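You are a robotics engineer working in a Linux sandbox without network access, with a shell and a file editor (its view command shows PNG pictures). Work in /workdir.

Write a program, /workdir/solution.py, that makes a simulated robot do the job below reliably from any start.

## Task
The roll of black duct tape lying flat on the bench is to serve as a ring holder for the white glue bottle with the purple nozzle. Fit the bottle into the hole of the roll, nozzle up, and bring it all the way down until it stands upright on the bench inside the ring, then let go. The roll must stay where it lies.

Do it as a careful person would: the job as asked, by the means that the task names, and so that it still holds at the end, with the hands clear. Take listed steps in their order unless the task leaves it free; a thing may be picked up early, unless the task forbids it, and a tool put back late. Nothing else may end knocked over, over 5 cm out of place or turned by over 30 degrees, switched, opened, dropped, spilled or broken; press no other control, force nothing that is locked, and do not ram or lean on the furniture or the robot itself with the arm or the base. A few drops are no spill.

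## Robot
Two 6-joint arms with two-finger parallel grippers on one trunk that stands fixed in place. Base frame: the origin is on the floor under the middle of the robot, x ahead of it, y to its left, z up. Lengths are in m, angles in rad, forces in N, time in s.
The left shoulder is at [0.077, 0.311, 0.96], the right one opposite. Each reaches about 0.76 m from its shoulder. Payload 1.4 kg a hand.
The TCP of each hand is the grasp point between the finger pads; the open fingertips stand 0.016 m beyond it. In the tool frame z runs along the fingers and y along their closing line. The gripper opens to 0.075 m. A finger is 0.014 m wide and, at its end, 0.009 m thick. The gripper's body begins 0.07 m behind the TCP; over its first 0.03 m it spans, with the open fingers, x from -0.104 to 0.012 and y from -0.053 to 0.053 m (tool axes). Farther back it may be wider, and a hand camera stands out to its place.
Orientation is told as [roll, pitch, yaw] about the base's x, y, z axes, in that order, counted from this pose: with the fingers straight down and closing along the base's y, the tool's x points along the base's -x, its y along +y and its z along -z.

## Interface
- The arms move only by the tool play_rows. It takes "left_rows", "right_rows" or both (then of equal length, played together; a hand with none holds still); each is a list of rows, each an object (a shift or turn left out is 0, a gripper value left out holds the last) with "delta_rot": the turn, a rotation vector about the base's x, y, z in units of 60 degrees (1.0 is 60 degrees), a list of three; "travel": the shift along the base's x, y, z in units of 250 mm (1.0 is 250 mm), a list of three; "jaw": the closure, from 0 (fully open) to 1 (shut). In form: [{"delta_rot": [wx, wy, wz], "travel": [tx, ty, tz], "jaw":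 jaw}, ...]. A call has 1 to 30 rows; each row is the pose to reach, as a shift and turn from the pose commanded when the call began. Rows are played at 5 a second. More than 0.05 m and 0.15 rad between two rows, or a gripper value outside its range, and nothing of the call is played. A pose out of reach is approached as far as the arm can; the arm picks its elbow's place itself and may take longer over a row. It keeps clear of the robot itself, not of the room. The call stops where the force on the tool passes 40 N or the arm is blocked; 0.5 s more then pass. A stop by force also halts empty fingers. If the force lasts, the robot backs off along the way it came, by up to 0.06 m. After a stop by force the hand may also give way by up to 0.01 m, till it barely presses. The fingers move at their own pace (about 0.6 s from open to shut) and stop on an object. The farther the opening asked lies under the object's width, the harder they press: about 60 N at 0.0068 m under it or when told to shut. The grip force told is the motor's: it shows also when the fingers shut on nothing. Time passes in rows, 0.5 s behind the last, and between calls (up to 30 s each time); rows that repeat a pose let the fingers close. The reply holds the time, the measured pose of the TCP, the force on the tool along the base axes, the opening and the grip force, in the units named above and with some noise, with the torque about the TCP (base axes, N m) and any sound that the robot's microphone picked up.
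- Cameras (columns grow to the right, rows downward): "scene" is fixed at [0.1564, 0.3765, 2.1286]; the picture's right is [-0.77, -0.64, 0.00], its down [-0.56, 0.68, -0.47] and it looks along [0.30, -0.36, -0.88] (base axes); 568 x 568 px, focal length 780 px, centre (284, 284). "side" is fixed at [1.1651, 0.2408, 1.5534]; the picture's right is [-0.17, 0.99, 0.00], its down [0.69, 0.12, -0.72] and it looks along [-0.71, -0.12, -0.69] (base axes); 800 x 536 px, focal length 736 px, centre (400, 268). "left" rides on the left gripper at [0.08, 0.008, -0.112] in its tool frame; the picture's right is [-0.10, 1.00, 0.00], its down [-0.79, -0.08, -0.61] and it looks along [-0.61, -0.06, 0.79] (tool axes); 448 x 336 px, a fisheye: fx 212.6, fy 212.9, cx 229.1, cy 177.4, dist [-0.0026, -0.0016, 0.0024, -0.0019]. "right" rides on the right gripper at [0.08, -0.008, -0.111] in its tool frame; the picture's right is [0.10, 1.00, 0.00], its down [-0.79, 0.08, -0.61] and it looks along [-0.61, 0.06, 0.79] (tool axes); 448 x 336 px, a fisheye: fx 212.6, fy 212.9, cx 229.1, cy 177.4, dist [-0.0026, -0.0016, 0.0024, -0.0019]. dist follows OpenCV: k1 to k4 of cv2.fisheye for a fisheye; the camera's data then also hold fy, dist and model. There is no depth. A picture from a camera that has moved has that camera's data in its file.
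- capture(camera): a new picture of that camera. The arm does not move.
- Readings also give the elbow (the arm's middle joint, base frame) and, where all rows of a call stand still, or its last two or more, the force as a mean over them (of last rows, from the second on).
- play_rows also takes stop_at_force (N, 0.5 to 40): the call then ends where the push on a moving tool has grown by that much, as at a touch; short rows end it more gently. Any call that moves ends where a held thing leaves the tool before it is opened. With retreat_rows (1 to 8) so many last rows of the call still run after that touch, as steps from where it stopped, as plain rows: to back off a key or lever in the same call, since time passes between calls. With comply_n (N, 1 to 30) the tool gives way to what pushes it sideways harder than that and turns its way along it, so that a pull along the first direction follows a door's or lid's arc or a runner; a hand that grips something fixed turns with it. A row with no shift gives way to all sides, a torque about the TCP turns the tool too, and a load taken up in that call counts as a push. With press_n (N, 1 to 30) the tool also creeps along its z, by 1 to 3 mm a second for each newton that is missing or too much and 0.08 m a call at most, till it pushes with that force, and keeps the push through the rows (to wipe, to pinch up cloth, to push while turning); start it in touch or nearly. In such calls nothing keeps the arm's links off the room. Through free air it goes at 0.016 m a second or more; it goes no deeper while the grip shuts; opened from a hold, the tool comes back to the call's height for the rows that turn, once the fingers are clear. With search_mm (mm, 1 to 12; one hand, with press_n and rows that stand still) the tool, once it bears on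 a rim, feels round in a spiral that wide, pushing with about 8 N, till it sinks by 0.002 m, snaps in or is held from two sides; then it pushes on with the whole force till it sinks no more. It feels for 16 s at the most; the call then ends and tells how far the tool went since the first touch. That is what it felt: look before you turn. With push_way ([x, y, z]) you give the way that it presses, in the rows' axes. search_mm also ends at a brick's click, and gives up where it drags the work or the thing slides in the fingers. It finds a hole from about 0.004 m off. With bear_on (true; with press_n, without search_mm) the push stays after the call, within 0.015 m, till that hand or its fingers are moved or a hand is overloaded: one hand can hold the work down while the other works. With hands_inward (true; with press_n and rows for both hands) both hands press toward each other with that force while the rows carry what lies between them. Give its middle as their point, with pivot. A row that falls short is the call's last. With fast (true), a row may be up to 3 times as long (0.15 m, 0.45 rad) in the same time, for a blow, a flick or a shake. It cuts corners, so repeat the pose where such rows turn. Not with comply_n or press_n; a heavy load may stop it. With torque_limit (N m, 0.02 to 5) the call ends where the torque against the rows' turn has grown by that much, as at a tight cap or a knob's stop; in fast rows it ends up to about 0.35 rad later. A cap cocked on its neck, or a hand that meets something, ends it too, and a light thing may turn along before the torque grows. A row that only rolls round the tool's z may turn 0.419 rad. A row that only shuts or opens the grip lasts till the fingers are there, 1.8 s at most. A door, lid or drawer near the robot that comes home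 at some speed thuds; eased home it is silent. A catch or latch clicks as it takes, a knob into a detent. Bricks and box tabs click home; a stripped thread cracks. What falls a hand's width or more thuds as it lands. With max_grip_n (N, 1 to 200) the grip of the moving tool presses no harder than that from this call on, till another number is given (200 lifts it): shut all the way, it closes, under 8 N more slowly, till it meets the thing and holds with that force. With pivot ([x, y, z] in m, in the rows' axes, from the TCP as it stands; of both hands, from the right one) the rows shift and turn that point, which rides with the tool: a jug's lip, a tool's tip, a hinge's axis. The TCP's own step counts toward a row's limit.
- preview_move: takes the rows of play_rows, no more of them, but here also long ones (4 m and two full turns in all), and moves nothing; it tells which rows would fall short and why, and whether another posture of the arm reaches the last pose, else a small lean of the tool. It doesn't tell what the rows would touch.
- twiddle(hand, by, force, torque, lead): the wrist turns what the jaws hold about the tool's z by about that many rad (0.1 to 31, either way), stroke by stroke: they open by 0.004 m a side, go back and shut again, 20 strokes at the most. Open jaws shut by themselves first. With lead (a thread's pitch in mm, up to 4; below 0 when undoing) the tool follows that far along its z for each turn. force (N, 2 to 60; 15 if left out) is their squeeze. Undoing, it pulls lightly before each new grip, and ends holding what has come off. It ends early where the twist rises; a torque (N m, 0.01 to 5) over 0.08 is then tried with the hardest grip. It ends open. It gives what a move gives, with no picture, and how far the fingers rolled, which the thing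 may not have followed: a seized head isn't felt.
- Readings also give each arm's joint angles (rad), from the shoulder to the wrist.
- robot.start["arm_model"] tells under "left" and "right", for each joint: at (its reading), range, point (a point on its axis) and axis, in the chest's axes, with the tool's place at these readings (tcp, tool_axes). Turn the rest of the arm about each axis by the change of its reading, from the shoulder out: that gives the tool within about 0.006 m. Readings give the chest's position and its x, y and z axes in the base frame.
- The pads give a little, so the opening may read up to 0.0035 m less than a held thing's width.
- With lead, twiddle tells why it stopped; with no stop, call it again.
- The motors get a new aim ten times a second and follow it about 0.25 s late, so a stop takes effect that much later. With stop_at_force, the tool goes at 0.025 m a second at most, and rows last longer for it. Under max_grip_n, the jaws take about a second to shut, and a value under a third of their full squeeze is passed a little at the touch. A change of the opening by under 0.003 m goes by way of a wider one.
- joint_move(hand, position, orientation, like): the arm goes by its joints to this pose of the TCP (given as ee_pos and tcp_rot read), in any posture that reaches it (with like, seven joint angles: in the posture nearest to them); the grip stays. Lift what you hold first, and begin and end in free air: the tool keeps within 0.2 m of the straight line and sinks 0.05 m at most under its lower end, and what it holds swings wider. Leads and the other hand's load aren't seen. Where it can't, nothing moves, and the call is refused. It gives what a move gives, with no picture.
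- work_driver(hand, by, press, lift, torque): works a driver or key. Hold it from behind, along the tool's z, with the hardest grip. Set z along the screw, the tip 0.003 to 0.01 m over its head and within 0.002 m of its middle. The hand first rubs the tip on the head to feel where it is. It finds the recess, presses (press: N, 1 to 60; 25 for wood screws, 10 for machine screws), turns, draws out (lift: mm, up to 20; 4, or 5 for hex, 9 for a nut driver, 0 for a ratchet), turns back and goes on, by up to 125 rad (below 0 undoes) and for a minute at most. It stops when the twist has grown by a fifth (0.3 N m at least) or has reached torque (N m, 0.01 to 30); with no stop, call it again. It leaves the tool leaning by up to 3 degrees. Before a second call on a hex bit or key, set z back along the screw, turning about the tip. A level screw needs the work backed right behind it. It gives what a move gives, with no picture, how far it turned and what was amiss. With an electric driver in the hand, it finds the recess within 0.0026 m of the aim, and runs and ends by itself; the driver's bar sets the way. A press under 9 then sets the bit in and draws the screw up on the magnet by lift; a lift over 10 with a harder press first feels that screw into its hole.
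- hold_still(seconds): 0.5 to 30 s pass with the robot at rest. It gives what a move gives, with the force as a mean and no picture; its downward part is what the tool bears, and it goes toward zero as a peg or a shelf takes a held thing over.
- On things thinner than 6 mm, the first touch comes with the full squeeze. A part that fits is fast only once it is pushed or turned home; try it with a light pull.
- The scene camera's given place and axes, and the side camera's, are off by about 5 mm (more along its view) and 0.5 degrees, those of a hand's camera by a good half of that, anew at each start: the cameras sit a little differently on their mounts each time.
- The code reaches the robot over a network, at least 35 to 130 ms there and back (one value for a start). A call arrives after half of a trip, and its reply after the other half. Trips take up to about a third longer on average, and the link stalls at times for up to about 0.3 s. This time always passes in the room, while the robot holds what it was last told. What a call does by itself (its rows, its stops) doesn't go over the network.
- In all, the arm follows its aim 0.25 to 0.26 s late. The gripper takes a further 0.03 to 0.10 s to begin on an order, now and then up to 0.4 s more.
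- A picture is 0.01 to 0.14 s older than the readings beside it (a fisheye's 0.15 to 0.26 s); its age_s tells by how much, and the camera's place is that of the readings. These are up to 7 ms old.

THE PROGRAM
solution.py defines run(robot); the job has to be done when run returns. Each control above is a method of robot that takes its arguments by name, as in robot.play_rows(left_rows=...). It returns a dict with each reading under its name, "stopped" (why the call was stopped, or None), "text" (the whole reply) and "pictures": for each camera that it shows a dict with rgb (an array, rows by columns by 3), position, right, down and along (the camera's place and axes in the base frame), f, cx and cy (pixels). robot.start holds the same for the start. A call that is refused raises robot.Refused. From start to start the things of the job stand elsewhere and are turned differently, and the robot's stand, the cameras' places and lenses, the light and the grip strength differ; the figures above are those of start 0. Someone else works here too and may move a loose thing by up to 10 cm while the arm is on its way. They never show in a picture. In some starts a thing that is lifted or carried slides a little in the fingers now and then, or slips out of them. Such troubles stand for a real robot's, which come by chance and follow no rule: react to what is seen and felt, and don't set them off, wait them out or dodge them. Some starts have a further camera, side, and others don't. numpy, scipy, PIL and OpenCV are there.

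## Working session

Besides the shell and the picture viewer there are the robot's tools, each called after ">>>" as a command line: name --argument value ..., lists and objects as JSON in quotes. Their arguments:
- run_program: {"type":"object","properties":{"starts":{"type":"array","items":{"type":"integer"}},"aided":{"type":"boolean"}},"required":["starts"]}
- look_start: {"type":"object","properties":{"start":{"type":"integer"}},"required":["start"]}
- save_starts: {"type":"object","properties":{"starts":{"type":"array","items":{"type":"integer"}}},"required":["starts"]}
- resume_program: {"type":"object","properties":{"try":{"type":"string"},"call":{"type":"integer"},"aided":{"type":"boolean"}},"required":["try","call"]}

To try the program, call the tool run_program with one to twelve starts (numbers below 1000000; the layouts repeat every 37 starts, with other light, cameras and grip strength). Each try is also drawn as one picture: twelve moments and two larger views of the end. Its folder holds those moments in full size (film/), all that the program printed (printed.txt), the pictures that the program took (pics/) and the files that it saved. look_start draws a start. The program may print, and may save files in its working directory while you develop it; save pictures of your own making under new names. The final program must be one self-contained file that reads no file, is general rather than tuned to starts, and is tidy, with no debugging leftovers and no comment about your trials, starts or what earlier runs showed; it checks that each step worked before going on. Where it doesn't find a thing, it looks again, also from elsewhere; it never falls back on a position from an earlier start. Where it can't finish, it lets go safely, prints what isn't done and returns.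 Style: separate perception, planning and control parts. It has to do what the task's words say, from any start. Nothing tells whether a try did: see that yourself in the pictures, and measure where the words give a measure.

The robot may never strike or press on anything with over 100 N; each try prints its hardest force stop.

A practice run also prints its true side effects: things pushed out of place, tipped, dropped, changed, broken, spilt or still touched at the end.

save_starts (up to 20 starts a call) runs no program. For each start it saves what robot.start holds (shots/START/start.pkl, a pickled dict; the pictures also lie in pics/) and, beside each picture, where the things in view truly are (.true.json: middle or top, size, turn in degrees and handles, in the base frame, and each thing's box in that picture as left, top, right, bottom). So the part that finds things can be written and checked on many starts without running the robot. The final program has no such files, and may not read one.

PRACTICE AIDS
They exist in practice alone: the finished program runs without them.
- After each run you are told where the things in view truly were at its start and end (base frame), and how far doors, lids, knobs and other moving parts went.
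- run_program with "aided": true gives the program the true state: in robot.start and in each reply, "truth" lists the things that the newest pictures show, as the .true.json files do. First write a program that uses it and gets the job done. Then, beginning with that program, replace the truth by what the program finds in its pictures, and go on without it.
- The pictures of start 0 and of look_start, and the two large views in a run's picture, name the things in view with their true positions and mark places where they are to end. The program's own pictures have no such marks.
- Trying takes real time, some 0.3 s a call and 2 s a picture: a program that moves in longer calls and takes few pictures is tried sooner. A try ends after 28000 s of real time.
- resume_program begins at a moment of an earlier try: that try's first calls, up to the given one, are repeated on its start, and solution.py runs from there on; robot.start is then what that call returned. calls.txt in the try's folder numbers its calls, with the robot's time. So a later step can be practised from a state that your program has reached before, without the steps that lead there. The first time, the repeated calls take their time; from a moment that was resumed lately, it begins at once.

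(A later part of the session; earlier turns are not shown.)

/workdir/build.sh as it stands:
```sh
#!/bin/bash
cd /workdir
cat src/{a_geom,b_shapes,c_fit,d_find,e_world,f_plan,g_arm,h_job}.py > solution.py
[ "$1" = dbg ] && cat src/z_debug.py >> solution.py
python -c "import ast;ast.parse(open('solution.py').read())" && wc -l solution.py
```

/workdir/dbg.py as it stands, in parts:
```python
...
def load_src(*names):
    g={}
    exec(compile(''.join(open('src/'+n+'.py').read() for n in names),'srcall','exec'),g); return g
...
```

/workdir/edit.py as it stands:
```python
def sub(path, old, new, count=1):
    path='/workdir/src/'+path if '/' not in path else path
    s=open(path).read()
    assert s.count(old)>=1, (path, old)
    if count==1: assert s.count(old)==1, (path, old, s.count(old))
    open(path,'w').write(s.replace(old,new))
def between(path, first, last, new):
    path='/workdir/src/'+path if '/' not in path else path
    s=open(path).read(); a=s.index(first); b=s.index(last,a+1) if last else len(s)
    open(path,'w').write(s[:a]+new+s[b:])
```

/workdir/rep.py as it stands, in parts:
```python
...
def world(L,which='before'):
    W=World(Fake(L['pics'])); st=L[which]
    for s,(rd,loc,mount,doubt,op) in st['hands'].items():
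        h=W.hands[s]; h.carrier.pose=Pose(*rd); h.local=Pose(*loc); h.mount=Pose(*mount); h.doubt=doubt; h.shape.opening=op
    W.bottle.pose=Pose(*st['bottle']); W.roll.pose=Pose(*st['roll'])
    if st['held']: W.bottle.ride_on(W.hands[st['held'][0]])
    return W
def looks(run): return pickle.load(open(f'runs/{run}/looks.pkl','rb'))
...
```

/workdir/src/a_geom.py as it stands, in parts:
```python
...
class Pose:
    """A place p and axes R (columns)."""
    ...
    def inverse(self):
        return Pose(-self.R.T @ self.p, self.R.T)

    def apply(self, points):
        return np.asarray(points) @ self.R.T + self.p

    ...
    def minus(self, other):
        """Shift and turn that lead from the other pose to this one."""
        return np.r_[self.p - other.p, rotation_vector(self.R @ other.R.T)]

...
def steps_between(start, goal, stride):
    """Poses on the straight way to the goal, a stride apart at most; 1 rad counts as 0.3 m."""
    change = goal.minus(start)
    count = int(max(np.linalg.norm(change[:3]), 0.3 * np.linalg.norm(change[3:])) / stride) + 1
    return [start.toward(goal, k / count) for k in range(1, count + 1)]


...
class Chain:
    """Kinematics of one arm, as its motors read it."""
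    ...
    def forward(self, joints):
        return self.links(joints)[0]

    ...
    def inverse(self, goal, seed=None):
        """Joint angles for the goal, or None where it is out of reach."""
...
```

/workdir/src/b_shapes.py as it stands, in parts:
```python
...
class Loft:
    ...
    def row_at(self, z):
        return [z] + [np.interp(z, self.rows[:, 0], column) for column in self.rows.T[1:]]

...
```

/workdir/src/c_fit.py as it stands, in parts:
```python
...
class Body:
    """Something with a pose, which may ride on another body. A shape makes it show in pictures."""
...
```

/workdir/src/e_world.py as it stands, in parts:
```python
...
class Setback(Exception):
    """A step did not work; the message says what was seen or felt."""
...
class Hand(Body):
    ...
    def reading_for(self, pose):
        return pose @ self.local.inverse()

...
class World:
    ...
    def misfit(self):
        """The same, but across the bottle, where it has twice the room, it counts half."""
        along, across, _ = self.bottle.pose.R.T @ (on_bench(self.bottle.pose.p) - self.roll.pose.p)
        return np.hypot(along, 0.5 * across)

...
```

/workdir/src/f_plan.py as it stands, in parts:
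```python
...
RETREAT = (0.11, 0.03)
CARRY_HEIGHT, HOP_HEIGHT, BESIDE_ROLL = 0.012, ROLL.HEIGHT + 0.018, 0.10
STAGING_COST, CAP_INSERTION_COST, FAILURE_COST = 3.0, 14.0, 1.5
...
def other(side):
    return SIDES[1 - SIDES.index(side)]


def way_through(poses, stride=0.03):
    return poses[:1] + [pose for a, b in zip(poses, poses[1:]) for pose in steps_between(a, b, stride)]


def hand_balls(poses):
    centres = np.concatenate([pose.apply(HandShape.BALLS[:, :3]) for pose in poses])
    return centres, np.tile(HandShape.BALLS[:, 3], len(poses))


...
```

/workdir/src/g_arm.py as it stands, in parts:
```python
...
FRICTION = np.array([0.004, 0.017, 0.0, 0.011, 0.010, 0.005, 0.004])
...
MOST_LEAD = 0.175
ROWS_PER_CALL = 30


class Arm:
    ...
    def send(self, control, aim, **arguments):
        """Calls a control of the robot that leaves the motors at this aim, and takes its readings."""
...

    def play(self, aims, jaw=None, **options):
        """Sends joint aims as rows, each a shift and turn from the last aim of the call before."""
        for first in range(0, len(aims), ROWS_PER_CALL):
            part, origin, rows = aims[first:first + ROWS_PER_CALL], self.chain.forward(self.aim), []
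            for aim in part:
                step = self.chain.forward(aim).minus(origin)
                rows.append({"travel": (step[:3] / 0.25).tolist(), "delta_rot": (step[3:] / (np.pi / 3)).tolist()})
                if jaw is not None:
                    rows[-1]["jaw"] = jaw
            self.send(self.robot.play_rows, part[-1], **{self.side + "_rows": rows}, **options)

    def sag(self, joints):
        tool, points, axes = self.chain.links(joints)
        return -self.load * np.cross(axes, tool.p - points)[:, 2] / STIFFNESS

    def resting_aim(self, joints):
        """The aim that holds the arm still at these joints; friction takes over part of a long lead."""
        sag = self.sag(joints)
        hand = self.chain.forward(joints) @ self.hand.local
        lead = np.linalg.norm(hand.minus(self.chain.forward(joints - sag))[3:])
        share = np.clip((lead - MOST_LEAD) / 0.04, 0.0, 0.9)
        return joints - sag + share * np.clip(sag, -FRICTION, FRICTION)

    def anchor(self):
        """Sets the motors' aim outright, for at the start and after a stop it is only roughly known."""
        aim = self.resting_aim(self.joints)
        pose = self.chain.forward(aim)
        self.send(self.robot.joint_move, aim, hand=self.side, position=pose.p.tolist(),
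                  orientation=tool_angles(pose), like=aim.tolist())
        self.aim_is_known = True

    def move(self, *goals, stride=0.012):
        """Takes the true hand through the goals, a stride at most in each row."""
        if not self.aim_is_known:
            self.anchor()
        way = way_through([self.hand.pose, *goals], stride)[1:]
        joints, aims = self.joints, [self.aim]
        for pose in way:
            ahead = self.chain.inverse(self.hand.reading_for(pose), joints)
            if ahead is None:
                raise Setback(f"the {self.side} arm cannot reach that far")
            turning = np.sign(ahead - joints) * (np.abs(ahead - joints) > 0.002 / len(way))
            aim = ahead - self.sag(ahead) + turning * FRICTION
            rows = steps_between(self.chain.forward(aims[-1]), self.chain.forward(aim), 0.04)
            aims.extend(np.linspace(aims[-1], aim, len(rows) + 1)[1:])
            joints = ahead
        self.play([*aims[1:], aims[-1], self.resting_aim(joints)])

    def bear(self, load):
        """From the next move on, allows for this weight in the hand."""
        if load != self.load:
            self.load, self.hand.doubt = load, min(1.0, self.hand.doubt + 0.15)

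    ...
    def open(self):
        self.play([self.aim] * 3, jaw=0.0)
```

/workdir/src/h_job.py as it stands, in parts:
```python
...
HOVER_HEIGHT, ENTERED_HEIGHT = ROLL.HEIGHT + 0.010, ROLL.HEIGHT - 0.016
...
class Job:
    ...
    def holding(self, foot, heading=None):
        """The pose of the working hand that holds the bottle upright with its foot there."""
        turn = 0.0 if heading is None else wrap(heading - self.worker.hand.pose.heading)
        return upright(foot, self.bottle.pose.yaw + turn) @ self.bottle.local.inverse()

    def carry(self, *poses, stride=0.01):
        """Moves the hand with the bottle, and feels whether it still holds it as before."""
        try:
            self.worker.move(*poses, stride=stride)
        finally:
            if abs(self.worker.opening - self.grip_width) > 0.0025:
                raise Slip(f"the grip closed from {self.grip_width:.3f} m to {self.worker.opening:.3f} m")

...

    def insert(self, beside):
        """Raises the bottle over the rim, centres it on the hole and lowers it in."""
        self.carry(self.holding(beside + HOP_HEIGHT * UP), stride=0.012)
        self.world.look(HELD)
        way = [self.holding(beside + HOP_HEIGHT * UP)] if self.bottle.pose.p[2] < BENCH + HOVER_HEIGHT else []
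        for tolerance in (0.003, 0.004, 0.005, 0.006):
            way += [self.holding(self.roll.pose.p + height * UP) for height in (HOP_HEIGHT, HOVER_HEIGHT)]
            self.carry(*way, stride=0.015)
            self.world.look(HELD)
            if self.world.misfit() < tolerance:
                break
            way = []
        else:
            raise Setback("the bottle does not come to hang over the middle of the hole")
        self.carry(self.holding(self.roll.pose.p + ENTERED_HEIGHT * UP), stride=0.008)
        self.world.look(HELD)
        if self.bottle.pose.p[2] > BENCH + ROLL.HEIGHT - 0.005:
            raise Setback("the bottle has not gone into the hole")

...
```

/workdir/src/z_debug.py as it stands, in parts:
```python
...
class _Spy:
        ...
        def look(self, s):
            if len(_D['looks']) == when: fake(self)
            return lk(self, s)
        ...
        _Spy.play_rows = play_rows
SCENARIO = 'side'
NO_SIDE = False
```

```bash
cd /workdir && python - <<'EOF'
from edit import *
between('g_arm.py','    def move(self, *goals, stride=0.012):','    def bear(self, load):','''    def joint_way(self, goals, stride):
        """Joint angles that take the true hand straight through the goals.

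        The joints lag unequally, so the hand keeps to its line only while none of them turns fast.
        """
        way = [self.joints]
        for pose in way_through([self.hand.pose, *goals], stride)[1:]:
            ahead = self.chain.inverse(self.hand.reading_for(pose), way[-1])
            if ahead is None:
                raise Setback(f"the {self.side} arm cannot reach that far")
            rows = 1 + int(np.abs(ahead - way[-1]).max() / (JOINT_PACE * stride))
            way.extend(np.linspace(way[-1], ahead, rows + 1)[1:])
        return way

    def move(self, *goals, stride=0.012):
        """Takes the true hand through the goals, a stride at most in each row."""
        if not self.aim_is_known:
            self.anchor()
        way, aims = self.joint_way(goals, stride), [self.aim]
        for joints, ahead in zip(way, way[1:]):
            turning = np.sign(ahead - joints) * (np.abs(ahead - joints) > 0.002 / (len(way) - 1))
            aim = ahead - self.sag(ahead) + turning * FRICTION
            rows = steps_between(self.chain.forward(aims[-1]), self.chain.forward(aim), 0.04)
            aims.extend(np.linspace(aims[-1], aim, len(rows) + 1)[1:])
        self.play([*aims[1:], aims[-1], self.resting_aim(way[-1])])

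''')
sub('g_arm.py','''ROWS_PER_CALL = 30
''','''# In one row a joint turns by at most this many rad for each metre of the hand's stride.
JOINT_PACE = 2.0
ROWS_PER_CALL = 30
''')
sub('f_plan.py','ROLL.HEIGHT + 0.018, 0.10','ROLL.HEIGHT + 0.022, 0.10')
between('h_job.py','    def insert(self, beside):','        self.carry(self.holding(self.roll.pose.p + ENTERED_HEIGHT','''    def raise_above_rim(self, beside):
        height = HOP_HEIGHT
        for _ in range(3):
            self.carry(self.holding(beside + height * UP))
            self.world.look(HELD)
            shortfall = BENCH + HOP_HEIGHT - self.bottle.pose.p[2]
            if shortfall < 0.005:
                return height
            height += 0.5 * shortfall
        raise Setback("the bottle does not come high enough to pass over the rim")

    def insert(self, beside):
        """Raises the bottle beside the roll, centres it over the hole and lowers it in."""
        height = self.raise_above_rim(beside)
        way = [beside + height * UP]
        for tolerance in (0.003, 0.004, 0.005, 0.006):
            way += [self.roll.pose.p + height * UP, self.roll.pose.p + HOVER_HEIGHT * UP]
            self.carry(*[self.holding(foot) for foot in way])
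            self.world.look(HELD)
            if self.world.misfit() < tolerance:
                break
            way = []
        else:
            raise Setback("the bottle does not come to hang over the middle of the hole")
''')
sub('h_job.py','def carry(self, *poses, stride=0.01):','def carry(self, *poses, stride=0.012):')
sub('z_debug.py',"SCENARIO = 'side'\n","SCENARIO = None\n")
EOF
./build.sh dbg; grep -n "stride" src/h_job.py
```

```text
1539 solution.py
107:        self.arms[side].move(*self.planner.route(side, goal), stride=0.035)
141:        self.carry(self.holding(self.bottle.pose.p + CARRY_HEIGHT * UP), stride=0.004)
149:    def carry(self, *poses, stride=0.012):
152:            self.worker.move(*poses, stride=stride)
193:        self.carry(self.holding(self.roll.pose.p + ENTERED_HEIGHT * UP), stride=0.008)
203:            self.carry(goal, stride=0.006)
```

```bash
cd /workdir && python - <<'EOF'
from edit import *
between('g_arm.py','    def play(self, aims','    def sag(self','''    def play(self, aims, jaw=None, **options):
        """Sends joint aims as rows, each a shift and turn from the last aim of the call before."""
        origin, rows = self.chain.forward(self.aim), []
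        for aim in aims:
            step = self.chain.forward(aim).minus(origin)
            rows.append({"travel": (step[:3] / 0.25).tolist(), "delta_rot": (step[3:] / (np.pi / 3)).tolist()})
            if jaw is not None:
                rows[-1]["jaw"] = jaw
        self.send(self.robot.play_rows, aims[-1], **{self.side + "_rows": rows}, **options)

''')
sub('g_arm.py','''        self.play([*aims[1:], aims[-1], self.resting_aim(way[-1])])
''','''            if len(aims) > ROWS_PER_CALL - 5 or ahead is way[-1]:
                self.play([*aims[1:], aims[-1], self.resting_aim(ahead)])
                aims = [self.aim]
''')
EOF
./build.sh dbg; sed -n 60,100p src/g_arm.py
```

```text
1540 solution.py

    def resting_aim(self, joints):
        """The aim that holds the arm still at these joints; friction takes over part of a long lead."""
        sag = self.sag(joints)
        hand = self.chain.forward(joints) @ self.hand.local
        lead = np.linalg.norm(hand.minus(self.chain.forward(joints - sag))[3:])
        share = np.clip((lead - MOST_LEAD) / 0.04, 0.0, 0.9)
        return joints - sag + share * np.clip(sag, -FRICTION, FRICTION)

    def anchor(self):
        """Sets the motors' aim outright, for at the start and after a stop it is only roughly known."""
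        aim = self.resting_aim(self.joints)
        pose = self.chain.forward(aim)
        self.send(self.robot.joint_move, aim, hand=self.side, position=pose.p.tolist(),
                  orientation=tool_angles(pose), like=aim.tolist())
        self.aim_is_known = True

    def joint_way(self, goals, stride):
        """Joint angles that take the true hand straight through the goals.

        The joints lag unequally, so the hand keeps to its line only while none of them turns fast.
        """
        way = [self.joints]
        for pose in way_through([self.hand.pose, *goals], stride)[1:]:
            ahead = self.chain.inverse(self.hand.reading_for(pose), way[-1])
            if ahead is None:
                raise Setback(f"the {self.side} arm cannot reach that far")
            rows = 1 + int(np.abs(ahead - way[-1]).max() / (JOINT_PACE * stride))
            way.extend(np.linspace(way[-1], ahead, rows + 1)[1:])
        return way

    def move(self, *goals, stride=0.012):
        """Takes the true hand through the goals, a stride at most in each row."""
        if not self.aim_is_known:
            self.anchor()
        way, aims = self.joint_way(goals, stride), [self.aim]
        for joints, ahead in zip(way, way[1:]):
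            turning = np.sign(ahead - joints) * (np.abs(ahead - joints) > 0.002 / (len(way) - 1))
            aim = ahead - self.sag(ahead) + turning * FRICTION
            rows = steps_between(self.chain.forward(aims[-1]), self.chain.forward(aim), 0.04)
            aims.extend(np.linspace(aims[-1], aim, len(rows) + 1)[1:])
```

>>> run_program --starts '[83,90,91,92,93,94,95,96]' --aided true

```text
start 83: the program ran to its end; ended at 181 s after 86 calls; force stops 0; side effects: none; picture: runs/027_start83/film.png
truly, at the start (base frame, m): glue bottle middle [0.686, 0.209, 0.887], turned 156.0 degrees; strand board bench top middle [1.067, -0.4, 0.791], turned -90.0 degrees; duct tape roll middle [0.683, -0.109, 0.825], turned -52.0 degrees; pliers handle middle [0.654, -0.27, 0.809], turned to 0.0 degrees (shut 0.0, open 28.0)
truly, at the end (base frame, m): glue bottle middle [0.685, -0.109, 0.887], turned -168.0 degrees; strand board bench top middle [1.067, -0.4, 0.791], turned -90.0 degrees; duct tape roll middle [0.683, -0.109, 0.825], turned -52.0 degrees; oil dish middle [0.205, -0.575, 0.82], turned -90.0 degrees; paint brush middle [0.36, -0.63, 0.808], turned 94.0 degrees; pencil middle [0.425, -0.605, 0.804], turned -98.0 degrees; seam roller middle [0.619, -0.451, 0.812], turned -122.0 degrees; beeswax block middle [0.275, -0.69, 0.811], turned -78.0 degrees; roller wheel middle [0.658, -0.389, 0.816], turned to -0.2 degrees (shut 0.0, open 360.0); eraser middle [0.475, -0.68, 0.806], turned -65.0 degrees; pliers handle middle [0.654, -0.27, 0.809], turned to 0.0 degrees (shut 0.0, open 28.0)
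truly, parts that move: pliers handle turns from 0 (shut) to 28 (open) degrees: 0 at the start, 0 to 0 on the way, 0 at the end; roller wheel turns from 0 (shut) to 360 (open) degrees: -0.2 at the start, -0.2 to -0.2 on the way, -0.2 at the end; tape release button slides from 0 (shut) to 3 (open) mm: -0 at the start, -0 to -0 on the way, -0 at the end; measuring tape slides from 0 (shut) to 50 (open) mm: 44 at the start, 44 to 50 on the way, 50 at the end
left h0.141 dip15 -48>-6
right h0.084 dip20 24>17
Done: the bottle stands upright on the bench inside the roll.

start 90: the program ran to its end; ended at 106 s after 50 calls; force stops 0; side effects: none; picture: runs/027_start90/film.png
truly, at the start (base frame, m): glue bottle middle [0.615, 0.118, 0.887], turned -168.0 degrees; strand board bench top middle [1.017, -0.35, 0.791], turned -90.0 degrees; duct tape roll middle [0.594, -0.043, 0.825], turned -52.0 degrees; pliers handle middle [0.604, -0.22, 0.809], turned to 0.0 degrees (shut 0.0, open 28.0); pliers middle [0.63, -0.223, 0.808], turned -121.0 degrees; roller wheel middle [0.608, -0.339, 0.816], turned to -0.2 degrees (shut 0.0, open 360.0); seam roller middle [0.569, -0.401, 0.812], turned -122.0 degrees
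truly, at the end (base frame, m): glue bottle middle [0.597, -0.046, 0.887], turned 161.0 degrees; strand board bench top middle [1.017, -0.35, 0.791], turned -90.0 degrees; duct tape roll middle [0.595, -0.044, 0.825], turned -52.0 degrees; pencil middle [0.375, -0.555, 0.804], turned -98.0 degrees; oil dish middle [0.155, -0.525, 0.82], turned -90.0 degrees; paint brush middle [0.31, -0.58, 0.808], turned 94.0 degrees; seam roller middle [0.569, -0.401, 0.812], turned -122.0 degrees; beeswax block middle [0.225, -0.64, 0.811], turned -78.0 degrees; eraser middle [0.425, -0.63, 0.806], turned -65.0 degrees; roller wheel middle [0.608, -0.339, 0.816], turned to -0.2 degrees (shut 0.0, open 360.0); pliers handle middle [0.604, -0.22, 0.809], turned to 0.0 degrees (shut 0.0, open 28.0); tape measure middle [0.623, -0.509, 0.817], turned -21.0 degrees; pliers middle [0.63, -0.223, 0.808], turned -121.0 degrees; tape release button middle [0.646, -0.482, 0.817], slid to -0.0 (shut 0.0, open 0.003)
truly, parts that move: pliers handle turns from 0 (shut) to 28 (open) degrees: 0 at the start, 0 to 0 on the way, 0 at the end; roller wheel turns from 0 (shut) to 360 (open) degrees: -0.2 at the start, -0.2 to -0.2 on the way, -0.2 at the end; tape release button slides from 0 (shut) to 3 (open) mm: -0 at the start, -0 to -0 on the way, -0 at the end; measuring tape slides from 0 (shut) to 50 (open) mm: 44 at the start, 44 to 44 on the way, 44 at the end
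left h0.084 dip25 2>-22
Done: the bottle stands upright on the bench inside the roll.

start 91: the program ran to its end; ended at 181 s after 87 calls; force stops 0; side effects: none; picture: runs/027_start91/film.png
truly, at the start (base frame, m): glue bottle middle [0.704, 0.145, 0.887], turned 87.0 degrees; strand board bench top middle [1.067, -0.4, 0.791], turned -90.0 degrees; duct tape roll middle [0.642, -0.052, 0.825], turned -52.0 degrees
truly, at the end (base frame, m): glue bottle middle [0.644, -0.051, 0.887], turned 30.0 degrees; strand board bench top middle [1.067, -0.4, 0.791], turned -90.0 degrees; duct tape roll middle [0.642, -0.052, 0.825], turned -52.0 degrees; oil dish middle [0.205, -0.575, 0.82], turned -90.0 degrees; paint brush middle [0.36, -0.63, 0.808], turned 94.0 degrees; pencil middle [0.425, -0.605, 0.804], turned -98.0 degrees; seam roller middle [0.619, -0.451, 0.812], turned -122.0 degrees; beeswax block middle [0.275, -0.69, 0.811], turned -78.0 degrees; roller wheel middle [0.658, -0.389, 0.816], turned to -0.2 degrees (shut 0.0, open 360.0); eraser middle [0.475, -0.68, 0.806], turned -65.0 degrees; pliers handle middle [0.654, -0.27, 0.809], turned to 0.0 degrees (shut 0.0, open 28.0); pliers middle [0.68, -0.273, 0.808], turned -121.0 degrees
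truly, parts that move: pliers handle turns from 0 (shut) to 28 (open) degrees: 0 at the start, 0 to 0 on the way, 0 at the end; roller wheel turns from 0 (shut) to 360 (open) degrees: -0.2 at the start, -0.2 to -0.2 on the way, -0.2 at the end; tape release button slides from 0 (shut) to 3 (open) mm: -0 at the start, -0 to -0 on the way, -0 at the end
left h0.141 dip25 6>-43
right h0.084 dip20 29>24
Done: the bottle stands upright on the bench inside the roll.

start 92: the program ran to its end; ended at 105 s after 48 calls; force stops 0; side effects: none; picture: runs/027_start92/film.png
truly, at the start (base frame, m): glue bottle middle [0.612, 0.143, 0.887], turned -7.0 degrees; strand board bench top middle [1.067, -0.35, 0.791], turned -90.0 degrees; duct tape roll middle [0.647, -0.029, 0.825], turned -52.0 degrees
truly, at the end (base frame, m): glue bottle middle [0.649, -0.029, 0.887], turned -30.0 degrees; strand board bench top middle [1.067, -0.35, 0.791], turned -90.0 degrees; duct tape roll middle [0.647, -0.029, 0.825], turned -52.0 degrees; paint brush middle [0.36, -0.58, 0.808], turned 94.0 degrees; pencil middle [0.425, -0.555, 0.804], turned -98.0 degrees; seam roller middle [0.619, -0.401, 0.812], turned -122.0 degrees; eraser middle [0.475, -0.63, 0.806], turned -65.0 degrees; roller wheel middle [0.658, -0.339, 0.816], turned to -0.2 degrees (shut 0.0, open 360.0); pliers handle middle [0.654, -0.22, 0.809], turned to 0.0 degrees (shut 0.0, open 28.0)
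truly, parts that move: pliers handle turns from 0 (shut) to 28 (open) degrees: 0 at the start, 0 to 0 on the way, 0 at the end; roller wheel turns from 0 (shut) to 360 (open) degrees: -0.2 at the start, -0.2 to -0.2 on the way, -0.2 at the end; tape release button slides from 0 (shut) to 3 (open) mm: -0 at the start, -0 to -0 on the way, -0 at the end; measuring tape slides from 0 (shut) to 50 (open) mm: 44 at the start, 44 to 44 on the way, 44 at the end
left h0.084 dip25 -6>-29
Done: the bottle stands upright on the bench inside the roll.

start 93: the program ran to its end; ended at 99 s after 49 calls; force stops 0; side effects: none; picture: runs/027_start93/film.png
truly, at the start (base frame, m): glue bottle middle [0.582, 0.086, 0.887], turned -56.0 degrees; strand board bench top middle [1.067, -0.4, 0.791], turned -90.0 degrees; duct tape roll middle [0.6, -0.094, 0.825], turned -52.0 degrees; pliers handle middle [0.654, -0.27, 0.809], turned to 0.0 degrees (shut 0.0, open 28.0); pliers middle [0.68, -0.273, 0.808], turned -121.0 degrees
truly, at the end (base frame, m): glue bottle middle [0.6, -0.096, 0.887], turned -49.0 degrees; strand board bench top middle [1.067, -0.4, 0.791], turned -90.0 degrees; duct tape roll middle [0.6, -0.094, 0.825], turned -52.0 degrees; oil dish middle [0.205, -0.575, 0.82], turned -90.0 degrees; paint brush middle [0.36, -0.63, 0.808], turned 94.0 degrees; pencil middle [0.425, -0.605, 0.804], turned -98.0 degrees; seam roller middle [0.619, -0.451, 0.812], turned -122.0 degrees; roller wheel middle [0.658, -0.389, 0.816], turned to -0.2 degrees (shut 0.0, open 360.0); pliers handle middle [0.654, -0.27, 0.809], turned to 0.0 degrees (shut 0.0, open 28.0); beeswax block middle [0.275, -0.69, 0.811], turned -78.0 degrees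; pliers middle [0.68, -0.273, 0.808], turned -121.0 degrees
truly, parts that move: pliers handle turns from 0 (shut) to 28 (open) degrees: 0 at the start, 0 to 0 on the way, 0 at the end; roller wheel turns from 0 (shut) to 360 (open) degrees: -0.2 at the start, -0.2 to -0.2 on the way, -0.2 at the end; tape release button slides from 0 (shut) to 3 (open) mm: -0 at the start, -0 to -0 on the way, -0 at the end
left h0.084 dip25 -44>-37
Done: the bottle stands upright on the bench inside the roll.

start 94: the program ran to its end; ended at 100 s after 49 calls; force stops 0; side effects: none; picture: runs/027_start94/film.png
truly, at the start (base frame, m): glue bottle middle [0.553, 0.118, 0.887], turned -63.0 degrees; strand board bench top middle [1.017, -0.4, 0.791], turned -90.0 degrees; duct tape roll middle [0.593, -0.067, 0.825], turned -52.0 degrees; pliers handle middle [0.604, -0.27, 0.809], turned to 0.0 degrees (shut 0.0, open 28.0); pliers middle [0.63, -0.273, 0.808], turned -121.0 degrees; roller wheel middle [0.608, -0.389, 0.816], turned to -0.2 degrees (shut 0.0, open 360.0)
truly, at the end (base frame, m): glue bottle middle [0.594, -0.069, 0.887], turned -43.0 degrees; strand board bench top middle [1.017, -0.4, 0.791], turned -90.0 degrees; duct tape roll middle [0.593, -0.067, 0.825], turned -52.0 degrees; pencil middle [0.375, -0.605, 0.804], turned -98.0 degrees; oil dish middle [0.155, -0.575, 0.82], turned -90.0 degrees; paint brush middle [0.31, -0.63, 0.808], turned 94.0 degrees; seam roller middle [0.569, -0.451, 0.812], turned -122.0 degrees; roller wheel middle [0.608, -0.389, 0.816], turned to -0.2 degrees (shut 0.0, open 360.0); pliers handle middle [0.604, -0.27, 0.809], turned to 0.0 degrees (shut 0.0, open 28.0); pliers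 middle [0.63, -0.273, 0.808], turned -121.0 degrees; beeswax block middle [0.225, -0.69, 0.811], turned -78.0 degrees; eraser middle [0.425, -0.68, 0.806], turned -65.0 degrees; tape measure middle [0.623, -0.559, 0.817], turned -21.0 degrees
truly, parts that move: pliers handle turns from 0 (shut) to 28 (open) degrees: 0 at the start, 0 to 0 on the way, 0 at the end; roller wheel turns from 0 (shut) to 360 (open) degrees: -0.2 at the start, -0.2 to -0.2 on the way, -0.2 at the end; tape release button slides from 0 (shut) to 3 (open) mm: -0 at the start, -0 to -0 on the way, -0 at the end
left h0.084 dip25 -51>-35
Done: the bottle stands upright on the bench inside the roll.

start 95: the program ran to its end; ended at 196 s after 80 calls; force stops 0; side effects: none; picture: runs/027_start95/film.png
truly, at the start (base frame, m): glue bottle middle [0.623, 0.141, 0.887], turned -156.0 degrees; strand board bench top middle [1.067, -0.4, 0.791], turned -90.0 degrees; duct tape roll middle [0.683, -0.059, 0.825], turned -52.0 degrees
truly, at the end (base frame, m): glue bottle middle [0.685, -0.058, 0.887], turned -167.0 degrees; strand board bench top middle [1.067, -0.4, 0.791], turned -90.0 degrees; duct tape roll middle [0.683, -0.059, 0.825], turned -52.0 degrees; oil dish middle [0.205, -0.575, 0.82], turned -90.0 degrees; paint brush middle [0.36, -0.63, 0.808], turned 94.0 degrees; pencil middle [0.425, -0.605, 0.804], turned -98.0 degrees; seam roller middle [0.62, -0.451, 0.812], turned -122.0 degrees; beeswax block middle [0.275, -0.69, 0.811], turned -78.0 degrees; roller wheel middle [0.659, -0.388, 0.816], turned to -0.2 degrees (shut 0.0, open 360.0); eraser middle [0.475, -0.68, 0.806], turned -65.0 degrees; pliers handle middle [0.654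, -0.27, 0.809], turned to 0.0 degrees (shut 0.0, open 28.0); pliers middle [0.68, -0.273, 0.808], turned -120.0 degrees
truly, parts that move: pliers handle turns from 0 (shut) to 28 (open) degrees: 0 at the start, 0 to 0 on the way, 0 at the end; roller wheel turns from 0 (shut) to 360 (open) degrees: -0.2 at the start, -0.2 to -0.2 on the way, -0.2 at the end
right h0.084 dip20 39>22
Setback: the grip closed from 0.044 m to 0.029 m
right h0.084 dip20 39>22
Done: the bottle stands upright on the bench inside the roll.

start 96: the program ran to its end; ended at 173 s after 90 calls; force stops 0; side effects: none; picture: runs/027_start96/film.png
truly, at the start (base frame, m): glue bottle middle [0.65, 0.193, 0.887], turned -91.0 degrees; strand board bench top middle [1.067, -0.4, 0.791], turned -90.0 degrees; duct tape roll middle [0.615, -0.088, 0.825], turned -52.0 degrees; pliers handle middle [0.654, -0.27, 0.809], turned to 0.0 degrees (shut 0.0, open 28.0); pliers middle [0.68, -0.273, 0.808], turned -121.0 degrees
truly, at the end (base frame, m): glue bottle middle [0.618, -0.088, 0.887], turned -157.0 degrees; strand board bench top middle [1.067, -0.4, 0.791], turned -90.0 degrees; duct tape roll middle [0.615, -0.088, 0.825], turned -52.0 degrees; oil dish middle [0.205, -0.575, 0.82], turned -90.0 degrees; paint brush middle [0.36, -0.63, 0.808], turned 94.0 degrees; pencil middle [0.425, -0.605, 0.804], turned -98.0 degrees; seam roller middle [0.619, -0.451, 0.812], turned -122.0 degrees; beeswax block middle [0.275, -0.69, 0.811], turned -78.0 degrees; roller wheel middle [0.658, -0.389, 0.816], turned to -0.2 degrees (shut 0.0, open 360.0); pliers handle middle [0.654, -0.27, 0.809], turned to 0.0 degrees (shut 0.0, open 28.0); eraser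 middle [0.475, -0.68, 0.806], turned -65.0 degrees; pliers middle [0.68, -0.273, 0.808], turned -121.0 degrees
truly, parts that move: pliers handle turns from 0 (shut) to 28 (open) degrees: 0 at the start, 0 to 0 on the way, 0 at the end; roller wheel turns from 0 (shut) to 360 (open) degrees: -0.2 at the start, -0.2 to -0.2 on the way, -0.2 at the end; tape release button slides from 0 (shut) to 3 (open) mm: -0 at the start, -0 to -0 on the way, -0 at the end
left h0.141 dip25 9>-47
right h0.084 dip25 28>20
Done: the bottle stands upright on the bench inside the roll.
```

```bash
cd /workdir && python stats.py '027_*'; python t_res.py '027*'; grep -A6 -E ' insert' runs/027_start90/trace.txt runs/027_start83/trace.txt | cut -c20-160
```

```text
027_start83 t181 roll0 end2 tilt2 minz99 hov[2, 3] looks19 minroll0.29 minbot0.38 err10.1 stops 0 setbacks 0 Done: th
027_start90 t106 roll1 end3 tilt4 minz99 hov[3, 2] looks11 minroll0.44 minbot0.43 err4.2 stops 0 setbacks 0 Done: th
027_start91 t181 roll0 end2 tilt2 minz21 hov[18, 3, 2] looks19 minroll0.43 minbot0.40 err5.6 stops 0 setbacks 0 Done: th
027_start92 t105 roll0 end2 tilt2 minz99 hov[3, 2] looks10 minroll0.49 minbot0.43 err3.3 stops 0 setbacks 0 Done: th
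027_start93 t98 roll0 end2 tilt1 minz99 hov[6, 2] looks11 minroll0.45 minbot0.43 err8.1 stops 0 setbacks 0 Done: th
027_start94 t100 roll0 end2 tilt1 minz99 hov[2, 3] looks11 minroll0.46 minbot0.43 err11.8 stops 0 setbacks 0 Done: th
027_start95 t196 roll0 end2 tilt1 minz99 hov[4, 1] looks17 minroll0.34 minbot0.43 err2.3 stops 0 setbacks 1 Done: th
027_start96 t173 roll0 end3 tilt1 minz99 hov[6, 1] looks20 minroll0.23 minbot0.46 err6.7 stops 0 setbacks 0 Done: th
raise 8 z err [-0.4 -0.1  1.7  2.6  2.7] xy [1.2 2.2 2.4] true foot [72. 72. 73. 74. 74.]
cross 8 z err [-0.7 -0.3  1.9  2.9  3.1] xy [1.1 1.8 1.9] true foot [59. 60. 65. 71. 72.]
low 66 z err [-2.8 -1.9  2.2  4.5  5.7] xy [1.2 2.4 2.8] true foot [ 9.  9. 14. 17. 18.]
again 9 z err [-0.2 -0.1  4.   6.3  7.5] xy [0.7 1.5 1.7] true foot [59. 59. 61. 68. 69.]
fastest pitch joint per row in crossings [0.023 0.023 0.032 0.045 0.046 0.046]
ace.txt:  56.5 insert 
ace.txt-  61.6 look5 0.48/247 0.60/221 0.37/138 0.54/194 off [14.1 99.3 73.7] err [0.9 0.  1.2] yaw -3 tilt 1.0/1  l:d0.32 3.4mm 0.9 r:d0.10 
ace.txt-  68.1 look6 0.48/245 0.44/120 0.49/160 0.59/148 off [-1.4  4.2 57.3] err [ 0.4  2.6 -2.3] yaw -2 tilt 1.2/0  l:d0.40 5.7mm 1.6 r:d0.
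ace.txt-  71.7 look7 0.48/249 0.44/110 0.48/152 0.60/166 off [ 2.4  1.  61.3] err [ 1.7  0.2 -0.2] yaw -3 tilt 1.0/2  l:d0.13 2.7mm 0.4 r:d0.
ace.txt-  75.0 look8 0.45/231 0.49/235 0.42/139 0.57/153 off [-1.2  1.2 35.1] err [ 0.7 -0.  -1.4] yaw -3 tilt 0.7/1  l:d0.19 1.5mm 0.6 r:d0.
ace.txt-  75.0 set_down 
ace.txt-  81.4    true [0.591, -0.044, 0.889] 161.0 4 [0.594, -0.043, 0.825] op [0.04, 0.075]

ace.txt: 133.9 insert 
ace.txt- 138.1 look14 0.55/81 0.46/116 0.43/273 0.29/96 off [ 5.3 95.7 71. ] err [-0.2 -0.7 -0.5] yaw 1 tilt 1.0/0  l:d0.10 0.4mm 0.2 r:d0.27
ace.txt- 146.4 look15 0.39/113 0.44/111 0.44/271 0.50/127 off [ 1.1  3.1 68.4] err [-0.3 -0.5 -0.2] yaw 1 tilt 0.9/2  l:d0.10 0.2mm 0.1 r:d0.
ace.txt- 150.0 look16 0.44/93 0.52/83 0.44/229 0.56/113 off [-0.2  0.1 36.3] err [ 0.2 -1.  -0.2] yaw 1 tilt 0.4/1  l:d0.10 0.0mm 0.0 r:d0.21
ace.txt- 150.0 set_down 
ace.txt- 155.9    true [0.683, -0.108, 0.888] -168.0 1 [0.683, -0.109, 0.825] op [0.0748, 0.0407]
ace.txt- 155.9 look17 0.23/53 0.51/81 0.42/142 0.58/131 off [0.5 0.1 0.1] err [-0.9 -0.8 -0.4] yaw 0 tilt 0.9/1  l:d0.10 0.2mm 0.1 r:d0.37 1.
```

```bash
cd /workdir && cat > t_clear.py <<'EOF'
import sys
from dbg import *
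globals().update(load_src('a_geom','b_shapes','c_fit','d_find','e_world','f_plan','g_arm'))
out=[]
for run in [r for p in sys.argv[1:] for r in sorted(glob.glob('runs/'+p))]:
    try: P,S=pickle.load(open(run+'/plays.pkl','rb')); L=pickle.load(open(run+'/looks.pkl','rb'))
    except Exception: continue
    CH={s:Chain(S,s) for s in SIDES}; m=dict(bottle=1,roll=1,hands=1,bench=1); when={}
    cur={s:CH[s].forward(CH[s].home) for s in SIDES}
    for p in P:
        nxt=[l for l in L if l['t']>=p['t']-1e-6]; l=nxt[0] if nxt else L[-1]; st=l['after']; s=p['side']; C=CH[s]
        loc={k:Pose(*st['hands'][k][1]) for k in SIDES}
        js=[p['j0'],*([] if p['load'] else p['aims']),p['j']]; poses=[C.forward(j)@loc[s] for j in js]; cur[s]=C.forward(p['j'])
        B=Body(Pose(*st['bottle']),BOTTLE); R=Body(Pose(*st['roll']),ROLL)
        c,r=hand_balls(poses)
        def room(th):
            lo=th.pose.inverse().apply(c); 
            if th is B:
                zz=np.linspace(0,BOTTLE.height,30); rad=np.array(BOTTLE.row_at(zz)[1])
                return np.min(np.hypot(np.maximum(np.hypot(lo[:,0],lo[:,1])[:,None]-rad,0),lo[:,2,None]-zz).min(1)-r)
            return np.min(np.hypot(np.maximum(np.hypot(lo[:,0],lo[:,1])-ROLL.OUTER,0),np.maximum(lo[:,2]-ROLL.HEIGHT,0))-r)
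        v=dict(roll=room(R),bench=np.min(c[:,2]-BENCH-r))
        o,ro=hand_balls([cur[other(s)]@loc[other(s)]]); v['hands']=np.min(np.linalg.norm(c[:,None]-o,axis=-1)-ro-r[:,None])
        near=lambda q: np.linalg.norm(q.p-B.pose.apply(.11*UP))<0.095
        if not p['load'] and not near(poses[0]) and not near(poses[-1]): v['bottle']=room(B)
        for k,x in v.items():
            if x<m[k]: m[k]=x; when[k]=p['t']
    out.append((run[5:],m,when))
for k in m:
    o=sorted(out,key=lambda x:x[1][k]); print(k,'median',round(1000*o[len(o)//2][1][k]),[(a,round(1000*b[k]),c.get(k)) for a,b,c in o[:6]])
EOF
python t_clear.py '01[345]*' '021*' '027*'
```

```text
bottle median 70 [('027_start91', 56, 166.0), ('027_start90', 59, 91.9), ('027_start96', 61, 159.1), ('015_start60', 64, 62.8), ('014_start52', 66, 67.0), ('014_start45', 67, 68.1)]
roll median 18 [('015_start38', 6, 21.2), ('013_start0', 6, 75.9), ('015_start59', 7, 223.7), ('027_start91', 7, 114.0), ('021_start75', 8, 26.3), ('027_start83', 11, 119.4)]
hands median 76 [('021_start75', 51, 10.1), ('015_start43', 57, 56.6), ('027_start83', 59, 145.2), ('021_start78', 64, 71.0), ('021_start83', 64, 259.6), ('014_start41', 64, 56.2)]
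bench median 27 [('015_start43', 6, 24.3), ('013_start0', 10, 75.9), ('015_start59', 12, 223.7), ('027_start91', 13, 116.7), ('015_start50', 13, 70.6), ('027_start83', 13, 121.2)]
```

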